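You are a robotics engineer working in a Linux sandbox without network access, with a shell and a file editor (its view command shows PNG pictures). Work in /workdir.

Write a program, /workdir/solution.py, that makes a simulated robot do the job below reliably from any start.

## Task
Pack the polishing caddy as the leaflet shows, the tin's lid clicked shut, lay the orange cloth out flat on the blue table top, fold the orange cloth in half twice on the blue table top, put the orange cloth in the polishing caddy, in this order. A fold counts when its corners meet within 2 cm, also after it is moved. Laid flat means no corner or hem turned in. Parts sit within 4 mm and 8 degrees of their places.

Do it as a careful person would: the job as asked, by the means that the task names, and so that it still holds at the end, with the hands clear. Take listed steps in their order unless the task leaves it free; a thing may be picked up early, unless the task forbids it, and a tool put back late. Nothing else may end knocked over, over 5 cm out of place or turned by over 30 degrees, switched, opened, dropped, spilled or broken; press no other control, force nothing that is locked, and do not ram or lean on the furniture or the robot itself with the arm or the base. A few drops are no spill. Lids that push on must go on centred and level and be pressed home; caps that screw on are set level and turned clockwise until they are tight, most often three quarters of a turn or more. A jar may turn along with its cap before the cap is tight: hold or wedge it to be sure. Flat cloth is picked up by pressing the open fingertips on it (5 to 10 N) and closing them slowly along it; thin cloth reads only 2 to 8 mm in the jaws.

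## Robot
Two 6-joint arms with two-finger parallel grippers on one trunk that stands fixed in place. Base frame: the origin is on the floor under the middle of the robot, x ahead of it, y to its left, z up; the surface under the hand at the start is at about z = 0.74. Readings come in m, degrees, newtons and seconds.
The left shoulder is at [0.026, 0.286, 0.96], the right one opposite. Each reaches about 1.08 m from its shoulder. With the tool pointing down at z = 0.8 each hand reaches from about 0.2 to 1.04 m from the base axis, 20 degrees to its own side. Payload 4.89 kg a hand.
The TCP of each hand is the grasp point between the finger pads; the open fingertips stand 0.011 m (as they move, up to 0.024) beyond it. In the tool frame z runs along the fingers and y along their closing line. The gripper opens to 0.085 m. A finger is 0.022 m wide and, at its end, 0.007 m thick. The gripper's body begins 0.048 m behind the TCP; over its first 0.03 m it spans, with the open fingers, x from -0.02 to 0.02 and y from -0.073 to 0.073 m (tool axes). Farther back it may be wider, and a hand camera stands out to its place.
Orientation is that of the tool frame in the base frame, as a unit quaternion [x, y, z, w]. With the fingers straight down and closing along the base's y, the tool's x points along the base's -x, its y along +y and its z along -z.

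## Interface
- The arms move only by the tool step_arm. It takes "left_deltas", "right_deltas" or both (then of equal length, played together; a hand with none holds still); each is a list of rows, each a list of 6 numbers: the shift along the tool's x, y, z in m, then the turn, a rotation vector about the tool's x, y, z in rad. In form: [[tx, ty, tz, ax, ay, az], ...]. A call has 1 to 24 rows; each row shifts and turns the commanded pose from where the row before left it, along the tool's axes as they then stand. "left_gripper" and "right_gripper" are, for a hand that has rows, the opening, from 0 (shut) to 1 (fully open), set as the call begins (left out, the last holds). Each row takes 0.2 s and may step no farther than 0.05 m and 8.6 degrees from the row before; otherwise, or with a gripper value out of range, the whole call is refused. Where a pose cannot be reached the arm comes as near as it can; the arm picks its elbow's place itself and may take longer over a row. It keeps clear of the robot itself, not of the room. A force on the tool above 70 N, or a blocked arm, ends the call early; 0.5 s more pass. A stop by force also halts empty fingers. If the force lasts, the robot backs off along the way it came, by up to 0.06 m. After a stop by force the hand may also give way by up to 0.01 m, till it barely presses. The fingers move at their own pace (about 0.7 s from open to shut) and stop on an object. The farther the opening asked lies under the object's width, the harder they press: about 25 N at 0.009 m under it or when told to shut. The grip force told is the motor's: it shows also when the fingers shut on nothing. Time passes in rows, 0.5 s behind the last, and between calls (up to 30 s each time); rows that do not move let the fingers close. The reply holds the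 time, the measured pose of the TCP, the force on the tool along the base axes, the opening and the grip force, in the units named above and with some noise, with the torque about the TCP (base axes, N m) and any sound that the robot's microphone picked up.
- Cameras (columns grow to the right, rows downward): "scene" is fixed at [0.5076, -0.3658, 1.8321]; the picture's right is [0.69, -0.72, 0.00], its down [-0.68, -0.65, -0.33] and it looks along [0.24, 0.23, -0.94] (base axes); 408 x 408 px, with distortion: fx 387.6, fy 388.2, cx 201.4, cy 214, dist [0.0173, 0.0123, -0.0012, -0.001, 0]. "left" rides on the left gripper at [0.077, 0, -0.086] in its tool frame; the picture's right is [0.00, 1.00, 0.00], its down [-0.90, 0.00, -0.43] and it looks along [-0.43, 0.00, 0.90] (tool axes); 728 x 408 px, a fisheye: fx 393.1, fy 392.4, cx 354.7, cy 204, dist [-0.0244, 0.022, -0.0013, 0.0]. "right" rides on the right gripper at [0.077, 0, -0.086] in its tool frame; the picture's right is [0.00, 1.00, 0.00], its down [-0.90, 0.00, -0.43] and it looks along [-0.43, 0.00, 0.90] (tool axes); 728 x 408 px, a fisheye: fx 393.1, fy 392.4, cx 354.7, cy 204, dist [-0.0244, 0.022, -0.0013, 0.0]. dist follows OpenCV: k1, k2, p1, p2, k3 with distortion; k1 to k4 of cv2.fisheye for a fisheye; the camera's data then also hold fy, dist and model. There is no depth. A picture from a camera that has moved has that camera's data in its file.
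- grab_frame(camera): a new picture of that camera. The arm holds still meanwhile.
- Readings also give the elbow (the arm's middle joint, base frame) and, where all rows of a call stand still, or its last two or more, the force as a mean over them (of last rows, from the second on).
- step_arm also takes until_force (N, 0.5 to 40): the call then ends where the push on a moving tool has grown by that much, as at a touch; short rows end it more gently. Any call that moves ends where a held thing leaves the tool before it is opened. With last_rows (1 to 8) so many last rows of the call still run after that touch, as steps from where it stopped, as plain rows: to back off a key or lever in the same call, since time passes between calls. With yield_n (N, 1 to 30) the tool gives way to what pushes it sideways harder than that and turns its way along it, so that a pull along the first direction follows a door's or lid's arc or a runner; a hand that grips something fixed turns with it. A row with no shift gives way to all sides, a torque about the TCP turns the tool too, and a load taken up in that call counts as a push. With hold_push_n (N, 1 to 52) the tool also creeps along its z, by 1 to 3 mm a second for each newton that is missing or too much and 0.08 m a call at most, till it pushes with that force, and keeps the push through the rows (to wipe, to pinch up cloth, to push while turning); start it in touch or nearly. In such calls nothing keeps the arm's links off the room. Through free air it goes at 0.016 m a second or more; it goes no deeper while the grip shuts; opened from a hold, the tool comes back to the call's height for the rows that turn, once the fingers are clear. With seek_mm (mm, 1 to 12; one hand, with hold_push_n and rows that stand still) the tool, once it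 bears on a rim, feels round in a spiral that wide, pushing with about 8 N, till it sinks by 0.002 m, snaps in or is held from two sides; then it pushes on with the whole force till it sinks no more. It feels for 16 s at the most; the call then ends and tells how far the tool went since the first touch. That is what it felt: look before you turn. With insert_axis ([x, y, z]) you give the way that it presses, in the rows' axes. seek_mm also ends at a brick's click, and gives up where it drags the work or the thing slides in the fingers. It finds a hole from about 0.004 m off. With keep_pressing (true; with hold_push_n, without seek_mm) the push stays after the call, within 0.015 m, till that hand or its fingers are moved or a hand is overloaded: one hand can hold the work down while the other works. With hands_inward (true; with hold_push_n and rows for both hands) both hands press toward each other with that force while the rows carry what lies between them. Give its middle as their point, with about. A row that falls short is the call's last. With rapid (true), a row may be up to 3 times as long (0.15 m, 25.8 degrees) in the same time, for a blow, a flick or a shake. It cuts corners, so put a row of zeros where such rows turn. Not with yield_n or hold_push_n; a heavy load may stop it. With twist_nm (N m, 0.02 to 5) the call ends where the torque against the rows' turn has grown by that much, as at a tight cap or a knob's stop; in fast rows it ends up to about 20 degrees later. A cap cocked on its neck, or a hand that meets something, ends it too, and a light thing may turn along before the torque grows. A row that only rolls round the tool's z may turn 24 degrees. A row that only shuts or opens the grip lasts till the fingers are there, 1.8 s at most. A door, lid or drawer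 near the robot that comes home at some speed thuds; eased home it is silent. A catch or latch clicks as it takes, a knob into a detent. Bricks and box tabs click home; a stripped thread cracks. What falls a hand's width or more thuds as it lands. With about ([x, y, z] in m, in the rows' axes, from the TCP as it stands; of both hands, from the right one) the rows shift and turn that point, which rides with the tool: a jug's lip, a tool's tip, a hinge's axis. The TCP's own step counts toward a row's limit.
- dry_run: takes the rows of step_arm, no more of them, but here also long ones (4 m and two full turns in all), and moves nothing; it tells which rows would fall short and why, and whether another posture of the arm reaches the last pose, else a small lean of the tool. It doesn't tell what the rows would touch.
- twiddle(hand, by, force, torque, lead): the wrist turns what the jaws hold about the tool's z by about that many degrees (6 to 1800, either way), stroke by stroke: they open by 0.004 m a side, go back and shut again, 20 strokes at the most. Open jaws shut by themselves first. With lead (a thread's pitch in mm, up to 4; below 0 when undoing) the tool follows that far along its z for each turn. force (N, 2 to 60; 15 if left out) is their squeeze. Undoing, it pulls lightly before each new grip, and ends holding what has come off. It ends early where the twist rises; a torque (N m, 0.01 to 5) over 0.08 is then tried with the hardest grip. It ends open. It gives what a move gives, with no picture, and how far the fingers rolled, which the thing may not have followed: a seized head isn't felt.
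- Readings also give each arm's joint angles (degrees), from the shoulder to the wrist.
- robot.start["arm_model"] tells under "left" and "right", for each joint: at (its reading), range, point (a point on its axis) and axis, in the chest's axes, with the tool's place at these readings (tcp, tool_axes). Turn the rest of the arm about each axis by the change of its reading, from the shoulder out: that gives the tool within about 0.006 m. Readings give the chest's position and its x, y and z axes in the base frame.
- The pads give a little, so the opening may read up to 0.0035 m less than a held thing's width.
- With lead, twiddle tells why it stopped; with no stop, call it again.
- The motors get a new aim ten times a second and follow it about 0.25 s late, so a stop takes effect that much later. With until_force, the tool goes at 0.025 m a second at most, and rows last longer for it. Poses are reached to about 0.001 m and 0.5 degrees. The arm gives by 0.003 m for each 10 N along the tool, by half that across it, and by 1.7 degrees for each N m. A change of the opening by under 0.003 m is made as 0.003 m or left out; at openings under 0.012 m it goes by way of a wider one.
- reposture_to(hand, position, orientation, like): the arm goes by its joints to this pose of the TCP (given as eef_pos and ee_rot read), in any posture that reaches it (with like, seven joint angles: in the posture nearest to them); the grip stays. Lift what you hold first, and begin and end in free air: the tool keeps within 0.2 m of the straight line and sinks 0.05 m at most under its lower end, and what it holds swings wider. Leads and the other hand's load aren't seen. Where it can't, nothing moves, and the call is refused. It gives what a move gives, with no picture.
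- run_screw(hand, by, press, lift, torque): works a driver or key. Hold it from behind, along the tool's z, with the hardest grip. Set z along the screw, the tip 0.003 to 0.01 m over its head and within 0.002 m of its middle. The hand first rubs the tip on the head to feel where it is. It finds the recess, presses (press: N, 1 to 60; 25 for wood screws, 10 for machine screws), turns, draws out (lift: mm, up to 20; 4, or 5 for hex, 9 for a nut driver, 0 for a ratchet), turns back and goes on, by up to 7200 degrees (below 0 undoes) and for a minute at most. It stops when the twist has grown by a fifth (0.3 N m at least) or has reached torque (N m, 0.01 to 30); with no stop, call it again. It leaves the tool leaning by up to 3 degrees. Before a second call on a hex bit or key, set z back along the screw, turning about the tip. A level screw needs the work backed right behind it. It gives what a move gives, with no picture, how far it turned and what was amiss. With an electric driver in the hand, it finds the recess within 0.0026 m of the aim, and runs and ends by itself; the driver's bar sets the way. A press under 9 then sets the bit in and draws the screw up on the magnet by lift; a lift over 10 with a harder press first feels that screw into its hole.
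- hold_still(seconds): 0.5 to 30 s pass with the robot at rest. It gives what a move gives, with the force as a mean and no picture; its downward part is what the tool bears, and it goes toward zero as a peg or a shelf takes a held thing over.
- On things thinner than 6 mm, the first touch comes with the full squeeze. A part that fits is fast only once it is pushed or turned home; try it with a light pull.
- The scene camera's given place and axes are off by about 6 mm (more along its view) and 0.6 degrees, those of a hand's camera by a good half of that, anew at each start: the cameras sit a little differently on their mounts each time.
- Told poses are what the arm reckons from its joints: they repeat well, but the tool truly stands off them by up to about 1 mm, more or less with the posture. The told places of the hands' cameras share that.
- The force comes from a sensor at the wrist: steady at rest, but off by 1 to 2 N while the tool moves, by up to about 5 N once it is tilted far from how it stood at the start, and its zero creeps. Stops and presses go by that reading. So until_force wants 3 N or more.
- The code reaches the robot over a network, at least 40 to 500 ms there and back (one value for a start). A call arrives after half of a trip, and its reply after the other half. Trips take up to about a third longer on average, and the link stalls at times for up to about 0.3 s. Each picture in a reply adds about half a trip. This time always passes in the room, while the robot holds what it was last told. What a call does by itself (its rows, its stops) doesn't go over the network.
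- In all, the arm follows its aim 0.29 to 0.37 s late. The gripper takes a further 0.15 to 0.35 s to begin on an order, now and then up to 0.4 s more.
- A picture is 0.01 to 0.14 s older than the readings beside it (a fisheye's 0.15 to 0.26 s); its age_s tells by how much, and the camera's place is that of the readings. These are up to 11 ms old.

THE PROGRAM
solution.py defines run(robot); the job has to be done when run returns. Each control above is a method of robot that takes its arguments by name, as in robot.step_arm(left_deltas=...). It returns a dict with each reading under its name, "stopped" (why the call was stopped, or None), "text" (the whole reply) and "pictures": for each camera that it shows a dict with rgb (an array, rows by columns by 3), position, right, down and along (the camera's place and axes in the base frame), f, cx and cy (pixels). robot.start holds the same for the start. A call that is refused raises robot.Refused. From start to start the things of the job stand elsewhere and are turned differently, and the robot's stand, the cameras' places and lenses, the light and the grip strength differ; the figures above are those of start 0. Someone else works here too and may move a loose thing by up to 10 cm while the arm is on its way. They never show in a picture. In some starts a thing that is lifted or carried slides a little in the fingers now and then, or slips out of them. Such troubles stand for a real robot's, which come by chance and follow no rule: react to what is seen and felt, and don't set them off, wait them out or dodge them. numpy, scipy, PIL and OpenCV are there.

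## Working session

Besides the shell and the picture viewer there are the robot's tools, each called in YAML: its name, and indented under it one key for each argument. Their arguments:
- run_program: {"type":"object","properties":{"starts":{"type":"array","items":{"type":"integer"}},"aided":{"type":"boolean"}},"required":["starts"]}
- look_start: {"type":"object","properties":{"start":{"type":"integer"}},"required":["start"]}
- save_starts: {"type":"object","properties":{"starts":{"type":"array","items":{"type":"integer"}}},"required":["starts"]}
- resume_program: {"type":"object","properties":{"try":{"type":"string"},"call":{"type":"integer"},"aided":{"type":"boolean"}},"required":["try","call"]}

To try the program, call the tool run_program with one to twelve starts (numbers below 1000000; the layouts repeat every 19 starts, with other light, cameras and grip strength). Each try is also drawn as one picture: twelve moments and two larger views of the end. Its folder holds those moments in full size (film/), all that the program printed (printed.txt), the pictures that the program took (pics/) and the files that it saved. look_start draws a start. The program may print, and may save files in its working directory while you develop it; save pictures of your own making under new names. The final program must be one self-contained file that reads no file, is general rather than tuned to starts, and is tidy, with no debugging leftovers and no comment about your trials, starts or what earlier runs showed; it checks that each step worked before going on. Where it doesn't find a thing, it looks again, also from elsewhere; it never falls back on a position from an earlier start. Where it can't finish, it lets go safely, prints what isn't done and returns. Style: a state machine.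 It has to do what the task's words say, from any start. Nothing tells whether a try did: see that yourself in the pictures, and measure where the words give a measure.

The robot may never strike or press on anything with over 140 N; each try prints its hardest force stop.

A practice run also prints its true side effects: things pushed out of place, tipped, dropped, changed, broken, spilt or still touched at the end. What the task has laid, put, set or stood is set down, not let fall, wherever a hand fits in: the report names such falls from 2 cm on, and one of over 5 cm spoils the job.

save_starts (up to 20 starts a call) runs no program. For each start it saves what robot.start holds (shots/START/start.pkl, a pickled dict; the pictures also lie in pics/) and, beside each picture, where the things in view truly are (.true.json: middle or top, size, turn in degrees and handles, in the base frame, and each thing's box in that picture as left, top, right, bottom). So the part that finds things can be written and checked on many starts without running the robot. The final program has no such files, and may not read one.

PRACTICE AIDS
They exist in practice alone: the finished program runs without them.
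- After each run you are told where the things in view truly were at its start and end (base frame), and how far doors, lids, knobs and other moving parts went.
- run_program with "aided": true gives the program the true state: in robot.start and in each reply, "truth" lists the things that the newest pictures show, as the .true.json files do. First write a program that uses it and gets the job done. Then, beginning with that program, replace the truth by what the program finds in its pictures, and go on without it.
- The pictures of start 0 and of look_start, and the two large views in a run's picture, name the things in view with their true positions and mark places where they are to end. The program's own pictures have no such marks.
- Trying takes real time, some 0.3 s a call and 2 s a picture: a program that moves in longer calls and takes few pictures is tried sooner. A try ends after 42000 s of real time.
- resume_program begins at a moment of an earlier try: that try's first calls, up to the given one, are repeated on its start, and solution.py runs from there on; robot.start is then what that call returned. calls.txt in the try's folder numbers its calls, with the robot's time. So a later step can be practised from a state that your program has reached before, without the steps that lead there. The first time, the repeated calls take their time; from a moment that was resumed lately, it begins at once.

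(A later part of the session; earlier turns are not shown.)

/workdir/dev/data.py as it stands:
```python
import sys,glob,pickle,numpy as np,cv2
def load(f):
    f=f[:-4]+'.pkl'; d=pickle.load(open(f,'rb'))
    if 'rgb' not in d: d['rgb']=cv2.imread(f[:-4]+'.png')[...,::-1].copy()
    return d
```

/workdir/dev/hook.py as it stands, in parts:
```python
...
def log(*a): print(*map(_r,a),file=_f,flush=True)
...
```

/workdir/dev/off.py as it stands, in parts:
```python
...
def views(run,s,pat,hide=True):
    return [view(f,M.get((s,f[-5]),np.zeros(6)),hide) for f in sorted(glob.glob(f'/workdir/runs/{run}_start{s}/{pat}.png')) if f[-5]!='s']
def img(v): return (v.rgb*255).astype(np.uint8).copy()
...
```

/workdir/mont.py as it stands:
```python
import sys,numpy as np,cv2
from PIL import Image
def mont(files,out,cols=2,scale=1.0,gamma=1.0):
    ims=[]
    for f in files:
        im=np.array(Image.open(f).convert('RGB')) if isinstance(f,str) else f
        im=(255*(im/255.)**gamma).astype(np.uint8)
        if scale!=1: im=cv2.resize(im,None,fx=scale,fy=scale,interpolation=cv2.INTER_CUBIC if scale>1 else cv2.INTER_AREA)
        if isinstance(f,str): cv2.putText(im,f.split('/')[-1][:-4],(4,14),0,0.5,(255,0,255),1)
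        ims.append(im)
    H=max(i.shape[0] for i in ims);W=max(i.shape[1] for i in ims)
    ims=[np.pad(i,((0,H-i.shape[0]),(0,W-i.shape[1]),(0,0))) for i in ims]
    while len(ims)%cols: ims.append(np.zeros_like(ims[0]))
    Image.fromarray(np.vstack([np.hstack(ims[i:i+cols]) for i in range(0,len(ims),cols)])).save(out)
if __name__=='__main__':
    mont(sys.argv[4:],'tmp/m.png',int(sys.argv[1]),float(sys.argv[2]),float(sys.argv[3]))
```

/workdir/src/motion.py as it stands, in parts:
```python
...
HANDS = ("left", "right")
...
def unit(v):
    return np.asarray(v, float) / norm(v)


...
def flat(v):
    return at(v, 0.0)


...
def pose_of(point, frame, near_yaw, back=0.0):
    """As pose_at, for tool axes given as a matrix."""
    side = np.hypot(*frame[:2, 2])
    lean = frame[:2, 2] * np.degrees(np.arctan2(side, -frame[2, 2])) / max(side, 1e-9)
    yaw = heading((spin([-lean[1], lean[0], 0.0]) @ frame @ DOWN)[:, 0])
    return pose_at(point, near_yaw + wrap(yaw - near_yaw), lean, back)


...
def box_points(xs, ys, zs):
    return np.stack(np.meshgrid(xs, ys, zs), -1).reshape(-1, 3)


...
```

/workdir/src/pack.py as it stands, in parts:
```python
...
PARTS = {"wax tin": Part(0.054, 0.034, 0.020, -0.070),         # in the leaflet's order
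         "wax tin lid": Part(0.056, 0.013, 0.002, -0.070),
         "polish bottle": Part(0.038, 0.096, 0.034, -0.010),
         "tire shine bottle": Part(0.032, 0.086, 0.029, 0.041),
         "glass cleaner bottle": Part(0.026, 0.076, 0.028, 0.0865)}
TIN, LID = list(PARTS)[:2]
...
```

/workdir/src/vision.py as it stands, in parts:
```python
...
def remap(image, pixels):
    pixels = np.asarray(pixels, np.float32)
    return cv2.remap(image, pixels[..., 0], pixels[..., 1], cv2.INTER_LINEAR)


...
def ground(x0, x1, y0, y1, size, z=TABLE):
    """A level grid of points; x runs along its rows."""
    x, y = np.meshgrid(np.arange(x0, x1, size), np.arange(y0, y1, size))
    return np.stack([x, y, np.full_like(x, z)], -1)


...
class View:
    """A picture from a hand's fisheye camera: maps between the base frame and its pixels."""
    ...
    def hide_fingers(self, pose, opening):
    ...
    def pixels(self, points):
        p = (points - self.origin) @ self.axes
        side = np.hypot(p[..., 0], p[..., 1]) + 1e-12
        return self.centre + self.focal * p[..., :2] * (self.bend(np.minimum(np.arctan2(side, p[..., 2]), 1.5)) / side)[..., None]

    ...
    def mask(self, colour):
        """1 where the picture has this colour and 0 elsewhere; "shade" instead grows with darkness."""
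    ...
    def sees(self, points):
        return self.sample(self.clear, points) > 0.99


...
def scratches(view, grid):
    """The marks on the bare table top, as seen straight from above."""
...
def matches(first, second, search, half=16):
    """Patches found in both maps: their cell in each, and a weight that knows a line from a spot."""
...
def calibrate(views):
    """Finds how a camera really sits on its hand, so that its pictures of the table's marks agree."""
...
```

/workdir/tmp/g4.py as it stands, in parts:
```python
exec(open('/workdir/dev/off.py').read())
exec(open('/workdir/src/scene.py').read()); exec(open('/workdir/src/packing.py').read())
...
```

View /workdir/tmp/m.png

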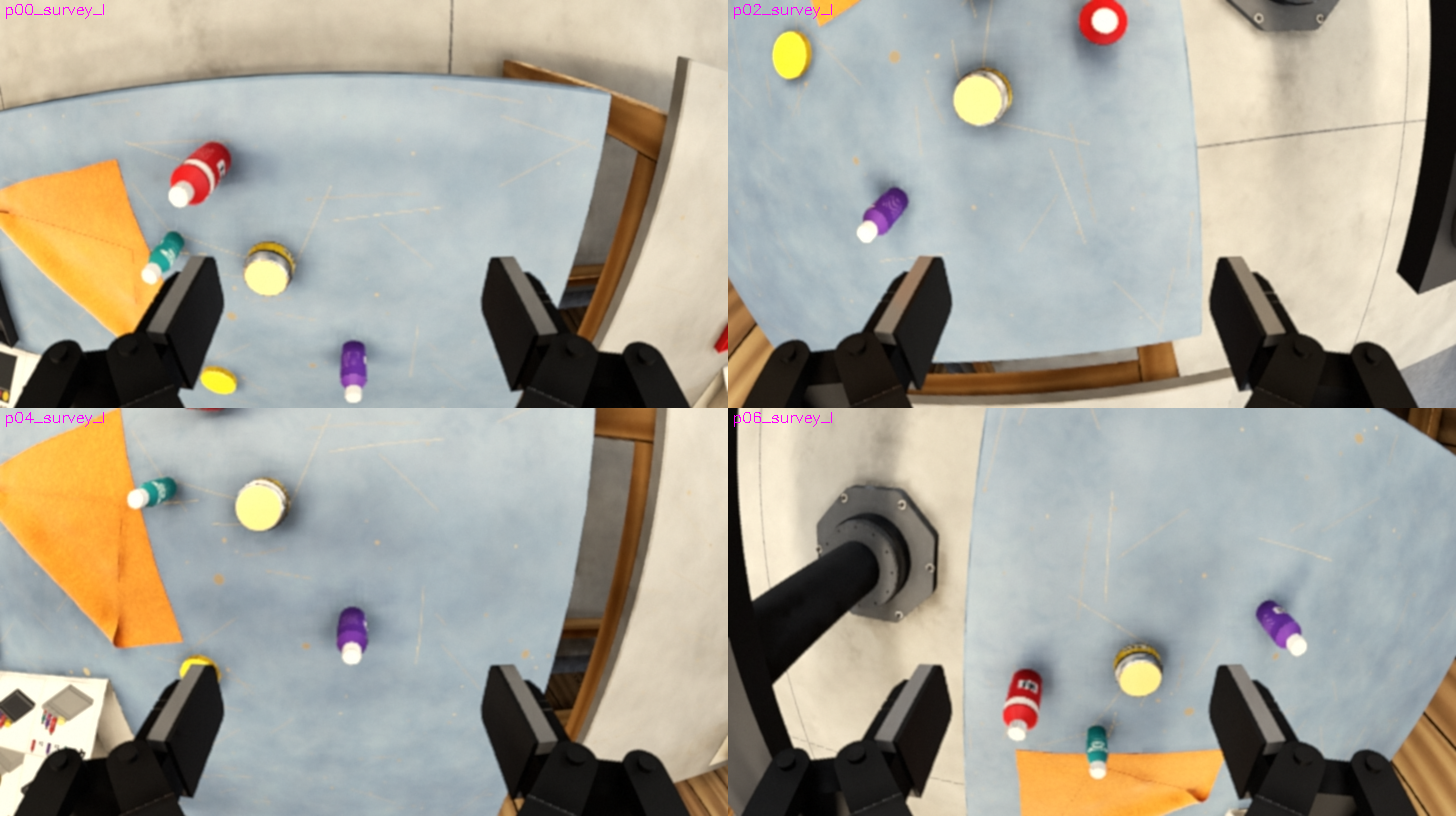

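```bash
cd /workdir && cat > tmp/c1.py <<'E'
exec(open('/workdir/dev/off.py').read())
def truemount(vs):
    pass
for run,S in (('023',[38,31,32,33,34,35,36,37,39,40,41,47]),('022',range(19,31))):
  for s in S:
    row=[]
    for h in 'lr':
        vs=views(run,s,f'p0?_survey_{h}')
        middle=np.mean([v.origin for v in vs],0); grid=ground(middle[0]-.3,middle[0]+.35,middle[1]-.35,middle[1]+.35,.001)
        maps=[scratches(v,grid) for v in vs]; n=sum(len(list(matches(maps[i],maps[j],14))) for i,j in combinations(range(5),2))
        m=calibrate(vs); maps2=[scratches(v,grid) for v in vs]; n2=sum(len(list(matches(maps2[i],maps2[j],3))) for i,j in combinations(range(5),2))
        row.append(f'{h} n={n},{n2} p99={np.percentile(maps[0][maps[0]!=0],99):.3f} {np.round(m*[1e3,1e3,1e3,1,1,1],1)}')
        if s==38: mont([np.repeat(np.clip(128+mp*4000,0,255).astype(np.uint8)[...,None],3,2) for mp in maps[:3]],f'/workdir/tmp/m{h}.png',3,0.7)
    print(s,*row)
E
python3 tmp/c1.py
```

```text
38 l n=0,0 p99=0.004 [0. 0. 0. 0. 0. 0.] r n=581,564 p99=0.038 [-0.4 -2.3  3.4 -0.4 -0.1 -0.3]
31 l n=734,678 p99=0.054 [ 2.2  0.1 -1.3 -0.   0.5 -0.2] r n=546,486 p99=0.054 [ 1.3  0.2 -1.1 -0.4 -0.1  0.4]
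32 l n=826,772 p99=0.049 [-1.1  2.  -0.3 -0.   0.1 -0. ] r n=549,514 p99=0.046 [-0.5  2.1  6.6 -0.1  0.3  0.3]
33 l n=739,732 p99=0.060 [-0.  -3.7  2.7 -0.3  0.1  0.4] r n=886,851 p99=0.055 [-0.4 -0.2  1.3  0.1 -0.1 -0.1]
34 l n=694,628 p99=0.053 [ 1.4 -2.1  3.7 -0.2  0.1  0.4] r n=670,707 p99=0.049 [ 1.9  3.1 -8.4 -0.2 -0.   0.3]
35 l n=832,807 p99=0.057 [-0.1  2.2 -0.8 -0.1  0.   0.2] r n=715,614 p99=0.052 [-1.9 -1.1 -4.5 -0.3  0.  -0.1]
36 l n=867,765 p99=0.047 [-0.3 -0.2 -0.7 -0.1  0.2  0.3] r n=920,898 p99=0.050 [ 3.3 -1.2 -3.1 -0.1 -0.1  0. ]
37 l n=931,845 p99=0.047 [ 0.9  1.8 -2.9 -0.4 -0.1 -0.1] r n=644,597 p99=0.036 [ 3.  -2.6 -1.6 -0.1 -0.3  0.2]
39 l n=676,654 p99=0.054 [-3.9 -0.1 -3.6 -0.1  0.6  0.1] r n=492,472 p99=0.048 [ 3.5  1.7  3.9  0.1 -0.1  0.3]
40 l n=879,787 p99=0.042 [ 2.  -2.5 -2.2 -0.4  0.  -0.1] r n=607,579 p99=0.051 [-0.5 -0.1  2.6 -0.1  0.1  0.2]
41 l n=232,261 p99=0.043 [ 1.6  0.5  6.8  0.1  0.5 -0. ] r n=539,451 p99=0.038 [ 1.6 -0.4 -4.  -0.1  0.1  0.2]
47 l n=655,662 p99=0.043 [ 2.1 -1.   5.  -0.3  0.2 -0.2] r n=777,636 p99=0.045 [ 0.2 -2.9  2.6 -0.1  0.2 -0. ]
19 l n=756,664 p99=0.047 [ 2.6 -4.4 -0.2 -0.4  0.   0.1] r n=596,597 p99=0.041 [ 3.4 -4.6 -3.2 -0.2 -0.1 -0.2]
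20 l n=746,710 p99=0.043 [ 1.8  2.3  5.8 -0.4  0.1 -0.2] r n=501,465 p99=0.047 [-2.8 -0.   5.5 -0.2 -0.1 -0.5]
21 l n=749,765 p99=0.045 [ 0.2 -5.5  2.8  0.2  0.2 -0.4] r n=567,548 p99=0.048 [ 3.   2.2 10.6 -0.1  0.3  0. ]
22 l n=740,757 p99=0.042 [ 0.9  2.6 -1.5 -0.5 -0.   0.1] r n=572,502 p99=0.033 [ 1.7 -0.7  2.2  0.1  0.1  0.1]
23 l n=716,786 p99=0.043 [-1.9 -5.3 -1.4  0.2 -0.1  0. ] r n=406,464 p99=0.042 [ 3.1  1.2  5.6  0.   0.5 -0.4]
24 l n=746,749 p99=0.044 [ 5.1 -0.4 -5.3 -0.  -0.4 -0.4] r n=666,561 p99=0.046 [ 2.  -0.9  2.8  0.  -0.1 -0. ]
25 l n=834,770 p99=0.038 [-0.7 -4.7  1.1  0.1  0.1  0.2] r n=457,427 p99=0.039 [ 0.6 -1.   3.6  0.  -0.  -0.2]
26 l n=850,708 p99=0.052 [-0.8  2.  -1.5  0.2  0.4 -0.2] r n=684,682 p99=0.059 [ 2.   1.2 -4.6  0.  -0.3  0. ]
27 l n=824,677 p99=0.047 [ 0.5 -2.6 -8.9 -0.   0.1 -0.8] r n=657,625 p99=0.043 [ 4.5 -4.6 -2.8 -0.1 -0.  -0.1]
28 l n=709,688 p99=0.043 [ 3.1 -0.9 -1.6  0.4  0.  -0. ] r n=684,605 p99=0.046 [-0.8  1.7  1.6  0.3  0.3 -0.3]
29 l n=760,724 p99=0.052 [ 0.9 -0.9 -1.3 -0.1  0.2  0.2] r n=1009,886 p99=0.050 [ 1.9  0.4 -4.8 -0.3 -0.2 -0.2]
30 l n=732,627 p99=0.049 [ 2.1  0.1 -3.6 -0.3  0.2  0.3] r n=577,563 p99=0.043 [-4.2 -1.6 -0.8  0.1  0.2  0. ]
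```

View /workdir/tmp/ml.png

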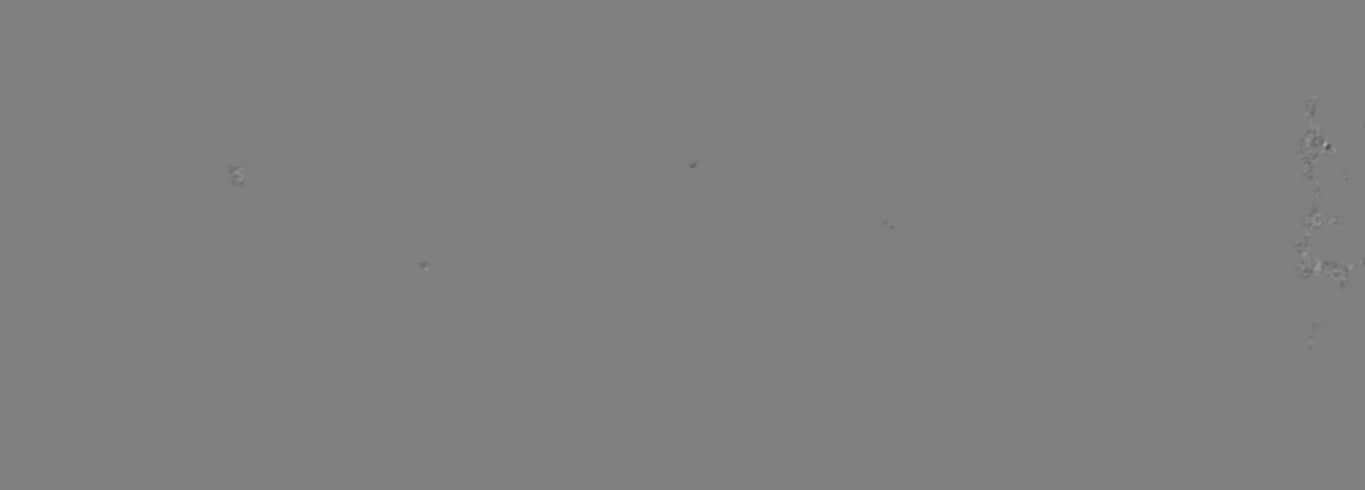

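save_starts:
  starts: [1000,1001,1002,1003,1004,1005,1006,1007,1008,1009,1010,1011,1012,1013,1014,1015,1016,1017,1018,1019]

```text
shots/1000: start.pkl, pics/000_scene.true.json, pics/000_right.true.json, pics/000_left.true.json
shots/1001: start.pkl, pics/000_scene.true.json, pics/000_right.true.json, pics/000_left.true.json
shots/1002: start.pkl, pics/000_scene.true.json, pics/000_right.true.json, pics/000_left.true.json
shots/1003: start.pkl, pics/000_scene.true.json, pics/000_right.true.json, pics/000_left.true.json
shots/1004: start.pkl, pics/000_scene.true.json, pics/000_right.true.json, pics/000_left.true.json
shots/1005: start.pkl, pics/000_scene.true.json, pics/000_right.true.json, pics/000_left.true.json
shots/1006: start.pkl, pics/000_scene.true.json, pics/000_right.true.json, pics/000_left.true.json
shots/1007: start.pkl, pics/000_scene.true.json, pics/000_right.true.json, pics/000_left.true.json
shots/1008: start.pkl, pics/000_scene.true.json, pics/000_right.true.json, pics/000_left.true.json
shots/1009: start.pkl, pics/000_scene.true.json, pics/000_right.true.json, pics/000_left.true.json
shots/1010: start.pkl, pics/000_scene.true.json, pics/000_right.true.json, pics/000_left.true.json
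shots/1011: start.pkl, pics/000_scene.true.json, pics/000_right.true.json, pics/000_left.true.json
shots/1012: start.pkl, pics/000_scene.true.json, pics/000_right.true.json, pics/000_left.true.json
shots/1013: start.pkl, pics/000_scene.true.json, pics/000_right.true.json, pics/000_left.true.json
shots/1014: start.pkl, pics/000_scene.true.json, pics/000_right.true.json, pics/000_left.true.json
shots/1015: start.pkl, pics/000_scene.true.json, pics/000_right.true.json, pics/000_left.true.json
shots/1016: start.pkl, pics/000_scene.true.json, pics/000_right.true.json, pics/000_left.true.json
shots/1017: start.pkl, pics/000_scene.true.json, pics/000_right.true.json, pics/000_left.true.json
shots/1018: start.pkl, pics/000_scene.true.json, pics/000_right.true.json, pics/000_left.true.json
shots/1019: start.pkl, pics/000_scene.true.json, pics/000_right.true.json, pics/000_left.true.json
```

```bash
cd /workdir && ls shots | wc -l; ls shots/1000 shots/1000/pics; cat > tmp/c2.py <<'E'
exec(open('/workdir/dev/off.py').read())
for run,S in (('023',[38,31,32,33,41]),('022',range(19,24))):
  for s in S:
    for h in 'lr':
        vs=views(run,s,f'p0?_survey_{h}'); out=[]
        for v in vs:
            g=ground(.55,.9,.1,.55,.01) if h=='l' else ground(.55,.9,-.6,0,.01)
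            c=remap(v.rgb,v.pixels(g))[v.sees(g)]; c=c[c.mean(1)>.35]; m=np.median(c/c[:,1:2],0); out.append('%.2f,%.2f,%.2f'%(m[0],m[2],np.median(c[:,1])))
        print(s,h,*out)
E
python3 tmp/c2.py
```

```text
50
shots/1000:
pics
start.pkl

shots/1000/pics:
000_left.json
000_left.png
000_left.true.json
000_right.json
000_right.png
000_right.true.json
000_scene.json
000_scene.png
000_scene.true.json
38 l 0.94,1.01,0.76 0.94,1.01,0.76 0.94,1.02,0.71 0.94,1.01,0.73 0.94,1.01,0.77
38 r 0.90,1.11,0.76 0.92,1.09,0.69 0.92,1.09,0.69 0.90,1.11,0.69 0.90,1.11,0.72
31 l 0.83,1.23,0.54 0.84,1.23,0.57 0.84,1.23,0.51 0.84,1.23,0.52 0.83,1.23,0.54
31 r 0.84,1.18,0.59 0.84,1.18,0.57 0.84,1.18,0.56 0.84,1.18,0.59 0.84,1.18,0.54
32 l 0.84,1.16,0.67 0.84,1.15,0.73 0.84,1.15,0.70 0.84,1.16,0.68 0.84,1.15,0.71
32 r 0.89,1.12,0.67 0.89,1.13,0.68 0.89,1.13,0.61 0.89,1.14,0.63 0.89,1.13,0.67
33 l 0.81,1.27,0.50 0.82,1.27,0.52 0.82,1.27,0.52 0.82,1.27,0.57 0.81,1.27,0.55
33 r 0.84,1.18,0.52 0.85,1.18,0.47 0.84,1.19,0.45 0.84,1.18,0.52 0.84,1.18,0.49
41 l 0.92,1.08,0.37 0.93,1.07,0.40 0.95,1.06,0.38 0.93,1.07,0.37 0.92,1.07,0.37
41 r 0.85,1.14,0.52 0.84,1.14,0.50 0.85,1.13,0.56 0.84,1.14,0.54 0.85,1.14,0.56
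19 l 0.86,1.15,0.70 0.87,1.16,0.72 0.86,1.17,0.66 0.87,1.16,0.62 0.86,1.15,0.66
19 r 0.87,1.15,0.58 0.88,1.13,0.59 0.88,1.12,0.52 0.87,1.14,0.55 0.87,1.15,0.58
20 l 0.81,1.22,0.63 0.81,1.22,0.60 0.81,1.23,0.60 0.81,1.23,0.59 0.81,1.22,0.61
20 r 0.82,1.20,0.62 0.81,1.21,0.55 0.80,1.22,0.55 0.81,1.20,0.56 0.82,1.20,0.62
21 l 0.88,1.16,0.58 0.88,1.15,0.56 0.89,1.14,0.54 0.88,1.16,0.59 0.88,1.16,0.60
21 r 0.86,1.16,0.57 0.87,1.16,0.58 0.88,1.15,0.60 0.87,1.16,0.56 0.87,1.16,0.55
22 l 0.79,1.23,0.68 0.80,1.23,0.66 0.80,1.24,0.64 0.79,1.24,0.61 0.79,1.22,0.63
22 r 0.81,1.25,0.52 0.80,1.30,0.52 0.82,1.24,0.57 0.81,1.29,0.53 0.81,1.24,0.56
23 l 0.85,1.14,0.67 0.85,1.15,0.64 0.86,1.14,0.65 0.85,1.16,0.60 0.85,1.14,0.64
23 r 0.82,1.17,0.71 0.82,1.18,0.63 0.83,1.16,0.67 0.82,1.18,0.62 0.82,1.18,0.68
```

save_starts:
  starts: [1020,1021,1022,1023,1024,1025,1026,1027,1028,1029,1030,1031,1032,1033,1034,1035,1036,1037,1038,1039]

```text
shots/1020: start.pkl, pics/000_scene.true.json, pics/000_right.true.json, pics/000_left.true.json
shots/1021: start.pkl, pics/000_scene.true.json, pics/000_right.true.json, pics/000_left.true.json
shots/1022: start.pkl, pics/000_scene.true.json, pics/000_right.true.json, pics/000_left.true.json
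shots/1023: start.pkl, pics/000_scene.true.json, pics/000_right.true.json, pics/000_left.true.json
shots/1024: start.pkl, pics/000_scene.true.json, pics/000_right.true.json, pics/000_left.true.json
shots/1025: start.pkl, pics/000_scene.true.json, pics/000_right.true.json, pics/000_left.true.json
shots/1026: start.pkl, pics/000_scene.true.json, pics/000_right.true.json, pics/000_left.true.json
shots/1027: start.pkl, pics/000_scene.true.json, pics/000_right.true.json, pics/000_left.true.json
shots/1028: start.pkl, pics/000_scene.true.json, pics/000_right.true.json, pics/000_left.true.json
shots/1029: start.pkl, pics/000_scene.true.json, pics/000_right.true.json, pics/000_left.true.json
shots/1030: start.pkl, pics/000_scene.true.json, pics/000_right.true.json, pics/000_left.true.json
shots/1031: start.pkl, pics/000_scene.true.json, pics/000_right.true.json, pics/000_left.true.json
shots/1032: start.pkl, pics/000_scene.true.json, pics/000_right.true.json, pics/000_left.true.json
shots/1033: start.pkl, pics/000_scene.true.json, pics/000_right.true.json, pics/000_left.true.json
shots/1034: start.pkl, pics/000_scene.true.json, pics/000_right.true.json, pics/000_left.true.json
shots/1035: start.pkl, pics/000_scene.true.json, pics/000_right.true.json, pics/000_left.true.json
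shots/1036: start.pkl, pics/000_scene.true.json, pics/000_right.true.json, pics/000_left.true.json
shots/1037: start.pkl, pics/000_scene.true.json, pics/000_right.true.json, pics/000_left.true.json
shots/1038: start.pkl, pics/000_scene.true.json, pics/000_right.true.json, pics/000_left.true.json
shots/1039: start.pkl, pics/000_scene.true.json, pics/000_right.true.json, pics/000_left.true.json
```

save_starts:
  starts: [1040,1041,1042,1043,1044,1045,1046,1047,1048,1049,1050,1051,1052,1053,1054,1055,1056,1057,1058,1059]

```text
shots/1040: start.pkl, pics/000_scene.true.json, pics/000_right.true.json, pics/000_left.true.json
shots/1041: start.pkl, pics/000_scene.true.json, pics/000_right.true.json, pics/000_left.true.json
shots/1042: start.pkl, pics/000_scene.true.json, pics/000_right.true.json, pics/000_left.true.json
shots/1043: start.pkl, pics/000_scene.true.json, pics/000_right.true.json, pics/000_left.true.json
shots/1044: start.pkl, pics/000_scene.true.json, pics/000_right.true.json, pics/000_left.true.json
shots/1045: start.pkl, pics/000_scene.true.json, pics/000_right.true.json, pics/000_left.true.json
shots/1046: start.pkl, pics/000_scene.true.json, pics/000_right.true.json, pics/000_left.true.json
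shots/1047: start.pkl, pics/000_scene.true.json, pics/000_right.true.json, pics/000_left.true.json
shots/1048: start.pkl, pics/000_scene.true.json, pics/000_right.true.json, pics/000_left.true.json
shots/1049: start.pkl, pics/000_scene.true.json, pics/000_right.true.json, pics/000_left.true.json
shots/1050: start.pkl, pics/000_scene.true.json, pics/000_right.true.json, pics/000_left.true.json
shots/1051: start.pkl, pics/000_scene.true.json, pics/000_right.true.json, pics/000_left.true.json
shots/1052: start.pkl, pics/000_scene.true.json, pics/000_right.true.json, pics/000_left.true.json
shots/1053: start.pkl, pics/000_scene.true.json, pics/000_right.true.json, pics/000_left.true.json
shots/1054: start.pkl, pics/000_scene.true.json, pics/000_right.true.json, pics/000_left.true.json
shots/1055: start.pkl, pics/000_scene.true.json, pics/000_right.true.json, pics/000_left.true.json
shots/1056: start.pkl, pics/000_scene.true.json, pics/000_right.true.json, pics/000_left.true.json
shots/1057: start.pkl, pics/000_scene.true.json, pics/000_right.true.json, pics/000_left.true.json
shots/1058: start.pkl, pics/000_scene.true.json, pics/000_right.true.json, pics/000_left.true.json
shots/1059: start.pkl, pics/000_scene.true.json, pics/000_right.true.json, pics/000_left.true.json
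```

save_starts:
  starts: [1060,1061,1062,1063,1064,1065,1066,1067,1068,1069,1070,1071,1072,1073,1074,1075,1076,1077,1078,1079]

```text
shots/1060: start.pkl, pics/000_scene.true.json, pics/000_right.true.json, pics/000_left.true.json
shots/1061: start.pkl, pics/000_scene.true.json, pics/000_right.true.json, pics/000_left.true.json
shots/1062: start.pkl, pics/000_scene.true.json, pics/000_right.true.json, pics/000_left.true.json
shots/1063: start.pkl, pics/000_scene.true.json, pics/000_right.true.json, pics/000_left.true.json
shots/1064: start.pkl, pics/000_scene.true.json, pics/000_right.true.json, pics/000_left.true.json
shots/1065: start.pkl, pics/000_scene.true.json, pics/000_right.true.json, pics/000_left.true.json
shots/1066: start.pkl, pics/000_scene.true.json, pics/000_right.true.json, pics/000_left.true.json
shots/1067: start.pkl, pics/000_scene.true.json, pics/000_right.true.json, pics/000_left.true.json
shots/1068: start.pkl, pics/000_scene.true.json, pics/000_right.true.json, pics/000_left.true.json
shots/1069: start.pkl, pics/000_scene.true.json, pics/000_right.true.json, pics/000_left.true.json
shots/1070: start.pkl, pics/000_scene.true.json, pics/000_right.true.json, pics/000_left.true.json
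shots/1071: start.pkl, pics/000_scene.true.json, pics/000_right.true.json, pics/000_left.true.json
shots/1072: start.pkl, pics/000_scene.true.json, pics/000_right.true.json, pics/000_left.true.json
shots/1073: start.pkl, pics/000_scene.true.json, pics/000_right.true.json, pics/000_left.true.json
shots/1074: start.pkl, pics/000_scene.true.json, pics/000_right.true.json, pics/000_left.true.json
shots/1075: start.pkl, pics/000_scene.true.json, pics/000_right.true.json, pics/000_left.true.json
shots/1076: start.pkl, pics/000_scene.true.json, pics/000_right.true.json, pics/000_left.true.json
shots/1077: start.pkl, pics/000_scene.true.json, pics/000_right.true.json, pics/000_left.true.json
shots/1078: start.pkl, pics/000_scene.true.json, pics/000_right.true.json, pics/000_left.true.json
shots/1079: start.pkl, pics/000_scene.true.json, pics/000_right.true.json, pics/000_left.true.json
```

```bash
cd /workdir
python3 -c "
import pickle,json
d=pickle.load(open('shots/1000/start.pkl','rb')); print(d.keys()); print({k:(v if k!='rgb' else v.shape) for k,v in d['pictures']['left'].items()}); print(open('shots/1000/pics/000_left.true.json').read()[:700])"
```

```text
dict_keys(['stopped', 'text', 'clock', 'left_eef_pos', 'left_ee_rot', 'left_ft_force', 'left_ft_torque', 'left_width', 'left_finger_force', 'left_joint angles', 'left_elbow', 'right_eef_pos', 'right_ee_rot', 'right_ft_force', 'right_ft_torque', 'right_width', 'right_finger_force', 'right_joint angles', 'right_elbow', 'chest position', 'chest axes', 'pictures', 'arm_model'])
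{'position': array([0.5826, 0.2379, 1.1199]), 'right': array([-5.e-04,  1.e+00,  1.e-04]), 'down': array([9.025e-01, 5.000e-04, 4.308e-01]), 'along': array([ 4.308e-01,  3.000e-04, -9.025e-01]), 'f': 393.1, 'cx': 354.7, 'cy': 204.0, 'fy': 392.4, 'dist': array([-0.0244,  0.022 , -0.0013,  0.    ]), 'model': 'fisheye', 'age_s': 0.216, 'rgb': (408, 728, 3)}
{"time_s": 0.0, "things": [{"name": "polishing caddy", "centre": [0.69, -0.299, 0.755], "size": [0.22, 0.281, 0.03], "yaw": -76.0, "tilt": 0, "foot_top_z": [0.74, 0.77], "box": [-88, 9, 90, 267]}, {"name": "wax tin", "centre": [0.715, 0.409, 0.757], "size": [0.054, 0.054, 0.034], "yaw": 61.0, "tilt": 0, "foot_top_z": [0.74, 0.774], "box": [487, 142, 543, 199]}, {"name": "polish bottle", "centre": [0.701, 0.301, 0.788], "size": [0.038, 0.038, 0.096], "yaw": 92.0, "tilt": 0, "foot_top_z": [0.74, 0.836], "box": [396, 133, 448, 197]}, {"name": "tire shine bottle", "centre": [0.624, 0.32, 0.783], "size": [0.032, 0.032, 0.086], "yaw": 17.0, "tilt": 0, "foot_top_z": [0.74, 0.826], "box": [421, 62, 
```

```bash
cd /workdir && cat > tmp/c3.py <<'E'
exec(open('/workdir/dev/off.py').read())
import json
rows=[]
for d in sorted(glob.glob('/workdir/shots/*')):
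    S=pickle.load(open(d+'/start.pkl','rb'))
    for h in HANDS:
        v=View(S['pictures'][h],np.zeros(6)); v.hide_fingers(pose_of(S[h+'_eef_pos'],Rotation.from_quat(S[h+'_ee_rot']).as_matrix(),0),.085)
        T={t['name']+('_top' if 'top' in t else ''):t for t in json.load(open(f'{d}/pics/000_{h}.true.json'))['things']}
        if 'blue table top_top' not in T: continue
        c=T['blue table top_top']['top']; g=ground(c[0]-.38,c[0]+.15,c[1]-.6,c[1]+.6,.01); px=remap(v.rgb,v.pixels(g))[v.sees(g)]
        px=px[(px[:,2]>px[:,0])&(px[:,1]>.3)]; r=dict(s=d.split('/')[-1],h=h,table=np.median(px,0))
        def col(p):
            p=np.array([[p]])+box_points([-.004,0,.004],[-.004,0,.004],[0])[None]
            return np.median(remap(v.rgb,v.pixels(p))[0],0) if v.sees(p).all() else None
        if LID in T: r['lid']=col(np.array(T[LID]['centre'])+Z*.006)
        if TIN in T: r['wax']=col(np.array(T[TIN]['centre'])+Z*.017)
        if 'orange cloth' in T: r['cloth']=col(np.array(T['orange cloth']['centre']))
        if 'polishing caddy_top' in T: r['tray']=col(np.array(T['polishing caddy_top']['top']))
        for n,k in (('polish bottle','red'),('tire shine bottle','purple'),('glass cleaner bottle','teal')):
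            if n in T:
                P=PARTS[n]; o=np.array(T[n]['centre'])-Z*P.height/2; r[k]=col(o+Z*(P.height-.026)+unit(flat(v.origin-o))*P.width*.35); r['cap']=col(o+Z*P.height)
        rows.append(r)
pickle.dump(rows,open('/workdir/tmp/cols.pkl','wb'))
E
python3 tmp/c3.py; cat > tmp/c4.py <<'E'
import pickle,numpy as np,cv2
np.set_printoptions(suppress=True,precision=2,linewidth=200)
rows=pickle.load(open('/workdir/tmp/cols.pkl','rb')); print(len(rows))
hsv=lambda a:cv2.cvtColor(np.clip(np.array(a,np.float32),0,1)[None],cv2.COLOR_RGB2HSV)[0]
t=np.array([r['table'] for r in rows]); ch=t/t[:,1:2]; print('chroma',np.percentile(ch,[0,2,10,50,90,98,100],axis=0).T, 'g',np.percentile(t[:,1],[0,2,10,50,90,98,100]))
print('corr',np.corrcoef([np.log(ch[:,2]/ch[:,0]),t[:,1]])[0,1])
for power in (0,0.6,1):
  print('--- power',power)
  for k in 'table lid wax cloth tray red purple teal cap'.split():
    A=[r[k]*((np.array([.845,1,1.18])/(r['table']/r['table'][1]))**power) for r in rows if r.get(k) is not None]
    H=hsv(A); H[:,0]=np.where((H[:,0]>320),H[:,0]-360,H[:,0]); q=np.percentile(H,[0,3,50,97,100],axis=0).T
    print(k.ljust(7),len(A),np.round(q[0]),q[1],q[2])
o=np.argsort(ch[:,2]/ch[:,0]); print([(rows[i]['s'],rows[i]['h']) for i in [*o[:4],*o[-2:]]]); o=np.argsort(t[:,1]); print([(rows[i]['s'],rows[i]['h']) for i in [*o[:3],*o[-3:]]])
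E
python3 tmp/c4.py
```

```text
220
chroma [[0.7  0.77 0.8  0.85 0.88 0.9  0.98]
 [1.   1.   1.   1.   1.   1.   1.  ]
 [1.08 1.11 1.13 1.17 1.22 1.27 1.29]] g [0.42 0.49 0.53 0.61 0.7  0.77 0.84]
corr -0.2768306166494655
--- power 0
table   220 [203. 206. 212. 217. 232.] [0.12 0.21 0.28 0.37 0.46] [0.49 0.6  0.72 0.88 0.99]
lid     109 [44. 51. 55. 60. 67.] [0.38 0.54 0.79 0.85 0.89] [0.8  0.87 0.99 1.   1.  ]
wax     110 [45. 46. 52. 62. 87.] [0.08 0.2  0.37 0.48 0.49] [0.76 0.85 0.97 1.   1.  ]
cloth   193 [24. 28. 32. 38. 41.] [0.49 0.59 0.74 0.83 0.86] [0.68 0.72 0.86 1.   1.  ]
tray    135 [-37. -20. 216. 296. 314.] [0.01 0.01 0.07 0.19 0.28] [0.16 0.21 0.28 0.38 0.47]
red     121 [-10.  -5.  -2.   5.  19.] [0.15 0.36 0.71 0.86 0.9 ] [0.58 0.65 0.83 1.   1.  ]
purple  102 [ -4. 257. 266. 276. 280.] [0.11 0.35 0.66 0.75 0.76] [0.3  0.41 0.6  0.94 1.  ]
teal    95 [-18. 176. 182. 188. 193.] [0.03 0.28 0.82 0.9  0.91] [0.26 0.32 0.47 0.71 0.95]
cap     82 [-39. -17. 192. 300. 315.] [0.   0.   0.02 0.23 0.27] [0.67 0.69 0.97 1.   1.  ]
--- power 0.6
table   220 [209. 210. 212. 214. 216.] [0.22 0.25 0.28 0.32 0.36] [0.5  0.6  0.71 0.89 0.99]
lid     109 [49. 51. 55. 61. 63.] [0.38 0.55 0.79 0.85 0.88] [0.79 0.87 0.98 1.   1.  ]
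wax     110 [43. 46. 52. 65. 99.] [0.07 0.19 0.37 0.47 0.49] [0.76 0.86 0.97 1.   1.  ]
cloth   193 [26. 28. 32. 36. 41.] [0.47 0.59 0.74 0.83 0.84] [0.67 0.72 0.86 0.99 1.  ]
tray    135 [-28.  22. 224. 300. 317.] [0.01 0.01 0.06 0.16 0.23] [0.16 0.21 0.28 0.39 0.47]
red     121 [-6. -4. -2.  5. 10.] [0.1  0.37 0.71 0.87 0.9 ] [0.59 0.66 0.83 0.99 1.  ]
purple  102 [-23. 260. 266. 274. 276.] [0.07 0.33 0.66 0.75 0.77] [0.29 0.41 0.6  0.93 1.  ]
teal    95 [-33. 176. 182. 187. 195.] [0.01 0.28 0.82 0.9  0.9 ] [0.26 0.32 0.47 0.71 0.96]
cap     82 [-18.   4. 191. 263. 289.] [0.   0.   0.02 0.25 0.28] [0.67 0.7  0.97 1.   1.  ]
--- power 1
table   220 [212. 212. 212. 212. 212.] [0.28 0.28 0.28 0.28 0.28] [0.5  0.59 0.72 0.9  1.  ]
lid     109 [50. 50. 55. 63. 65.] [0.37 0.56 0.79 0.85 0.87] [0.78 0.87 0.98 1.   1.  ]
wax     110 [ 42.  44.  52.  69. 117.] [0.06 0.17 0.37 0.48 0.5 ] [0.76 0.87 0.97 1.   1.  ]
cloth   193 [27. 28. 32. 37. 42.] [0.46 0.6  0.74 0.83 0.84] [0.67 0.73 0.86 0.99 1.  ]
tray    135 [ 30. 198. 226. 270. 316.] [0.   0.01 0.06 0.15 0.19] [0.16 0.2  0.28 0.39 0.47]
red     121 [-6. -5. -2.  4. 10.] [0.07 0.38 0.71 0.87 0.9 ] [0.6  0.66 0.83 0.99 1.  ]
purple  102 [252. 262. 267. 273. 316.] [0.04 0.32 0.66 0.75 0.77] [0.29 0.41 0.6  0.94 1.  ]
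teal    95 [175. 177. 182. 188. 196.] [0.01 0.28 0.82 0.89 0.9 ] [0.26 0.32 0.47 0.71 0.96]
cap     82 [  0.  15. 187. 274. 293.] [0.   0.   0.04 0.26 0.31] [0.67 0.7  0.98 1.   1.  ]
[('1062', 'left'), ('206', 'right'), ('1011', 'left'), ('1075', 'left'), ('1001', 'right'), ('1045', 'left')]
[('1009', 'right'), ('1062', 'left'), ('1054', 'right'), ('1027', 'left'), ('16', 'left'), ('130', 'left')]
```

```bash
cd /workdir && cat > tmp/c5.py <<'E'
exec(open('/workdir/dev/off.py').read())
v=views('023',38,'p00_survey_l')[0]; print(v.rgb[150,400],v.rgb[300,450],v.hsv[150,400],v.hsv[300,450],v.rgb[30,300],v.hsv[30,300],v.mask('table').mean())
rows=pickle.load(open('/workdir/tmp/cols.pkl','rb'))
w=sorted([r for r in rows if r.get('wax') is not None],key=lambda r:-r['wax'][2]/r['wax'][0])[:3]
F=[f"/workdir/shots/{r['s']}/pics/000_{r['h']}.png" for r in w]+[f'/workdir/shots/{s}/pics/000_{h}.png' for s,h in (('1062','left'),('206','right'),('1011','left'),('1001','right'),('1009','right'))]+[v.name]
print(F); mont(F,'/workdir/tmp/m.png',3,.7)
E
python3 tmp/c5.py
```

```text
[0.71 0.76 0.77] [0.73 0.78 0.78] [192.08   0.07   0.77] [188.09   0.07   0.78] [0.8  0.75 0.65] [37.93  0.19  0.8 ] 0.015419629
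['/workdir/shots/187/pics/000_right.png', '/workdir/shots/1027/pics/000_left.png', '/workdir/shots/1028/pics/000_right.png', '/workdir/shots/1062/pics/000_left.png', '/workdir/shots/206/pics/000_right.png', '/workdir/shots/1011/pics/000_left.png', '/workdir/shots/1001/pics/000_right.png', '/workdir/shots/1009/pics/000_right.png', '/workdir/runs/023_start38/p00_survey_l.png']
```

View /workdir/tmp/m.png

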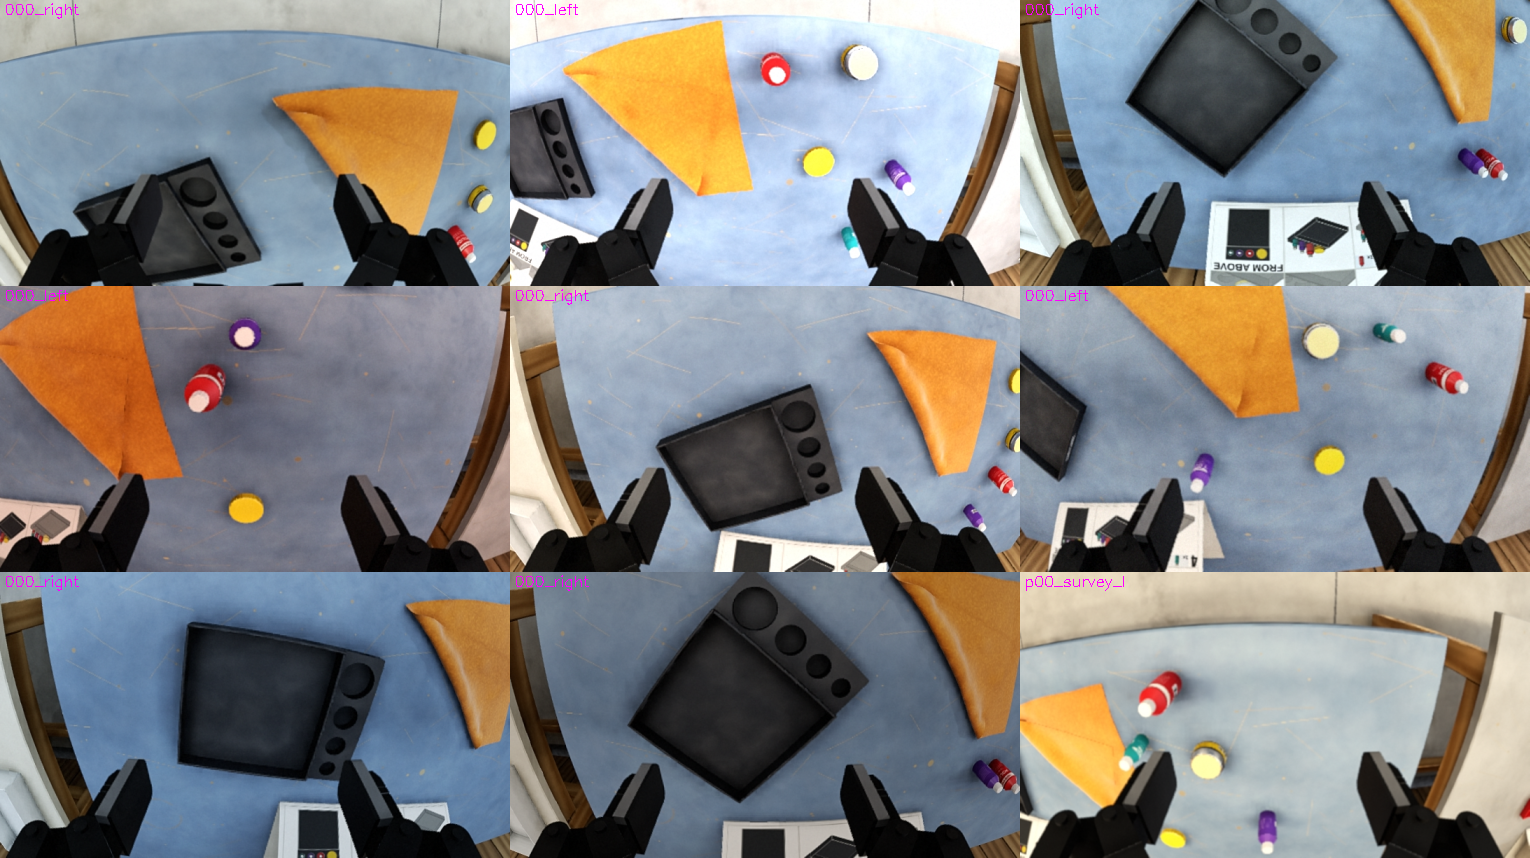

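```bash
cd /workdir && cat > tmp/c6.py <<'E'
exec(open('/workdir/dev/off.py').read())
ims=[]
def cr(v,name,half=50,k=3):
    c=v.pixels(np.array(v.all[name]['centre'])).astype(int)+half; im=np.pad(img(v),((half,)*2,(half,)*2,(0,0)))
    return cv2.resize(im[c[1]-half:c[1]+half,c[0]-half:c[0]+half],(280,280),interpolation=cv2.INTER_CUBIC)
for pat,half in (('p14_*',70),('p15_*',130),('p16_*',40),('p18_*',40),('p46_*',70),('p47_*',130),('p50_*',40),('p52_*',40),('p60_*',70),('p61_*',130)):
    v=views('022',23,pat)[0]; print(v.name[-20:],v.all[LID]['tilt']); ims.append(cr(v,LID,half))
for s in (23,24,26,28,30):
    v=views('022',s,'p10_*')[0]; ims.append(cr(v,TIN,70))
mont(ims,'/workdir/tmp/m.png',5,1)
E
python3 tmp/c6.py
```

```text
rt23/p14_fetch_l.png 0
rt23/p15_fetch_l.png 0
t23/p16_survey_l.png 90
t23/p18_survey_l.png 90
rt23/p46_fetch_l.png 90
rt23/p47_fetch_l.png 90
t23/p50_survey_l.png 180
t23/p52_survey_l.png 180
rt23/p60_fetch_r.png 180
rt23/p61_fetch_r.png 180
```

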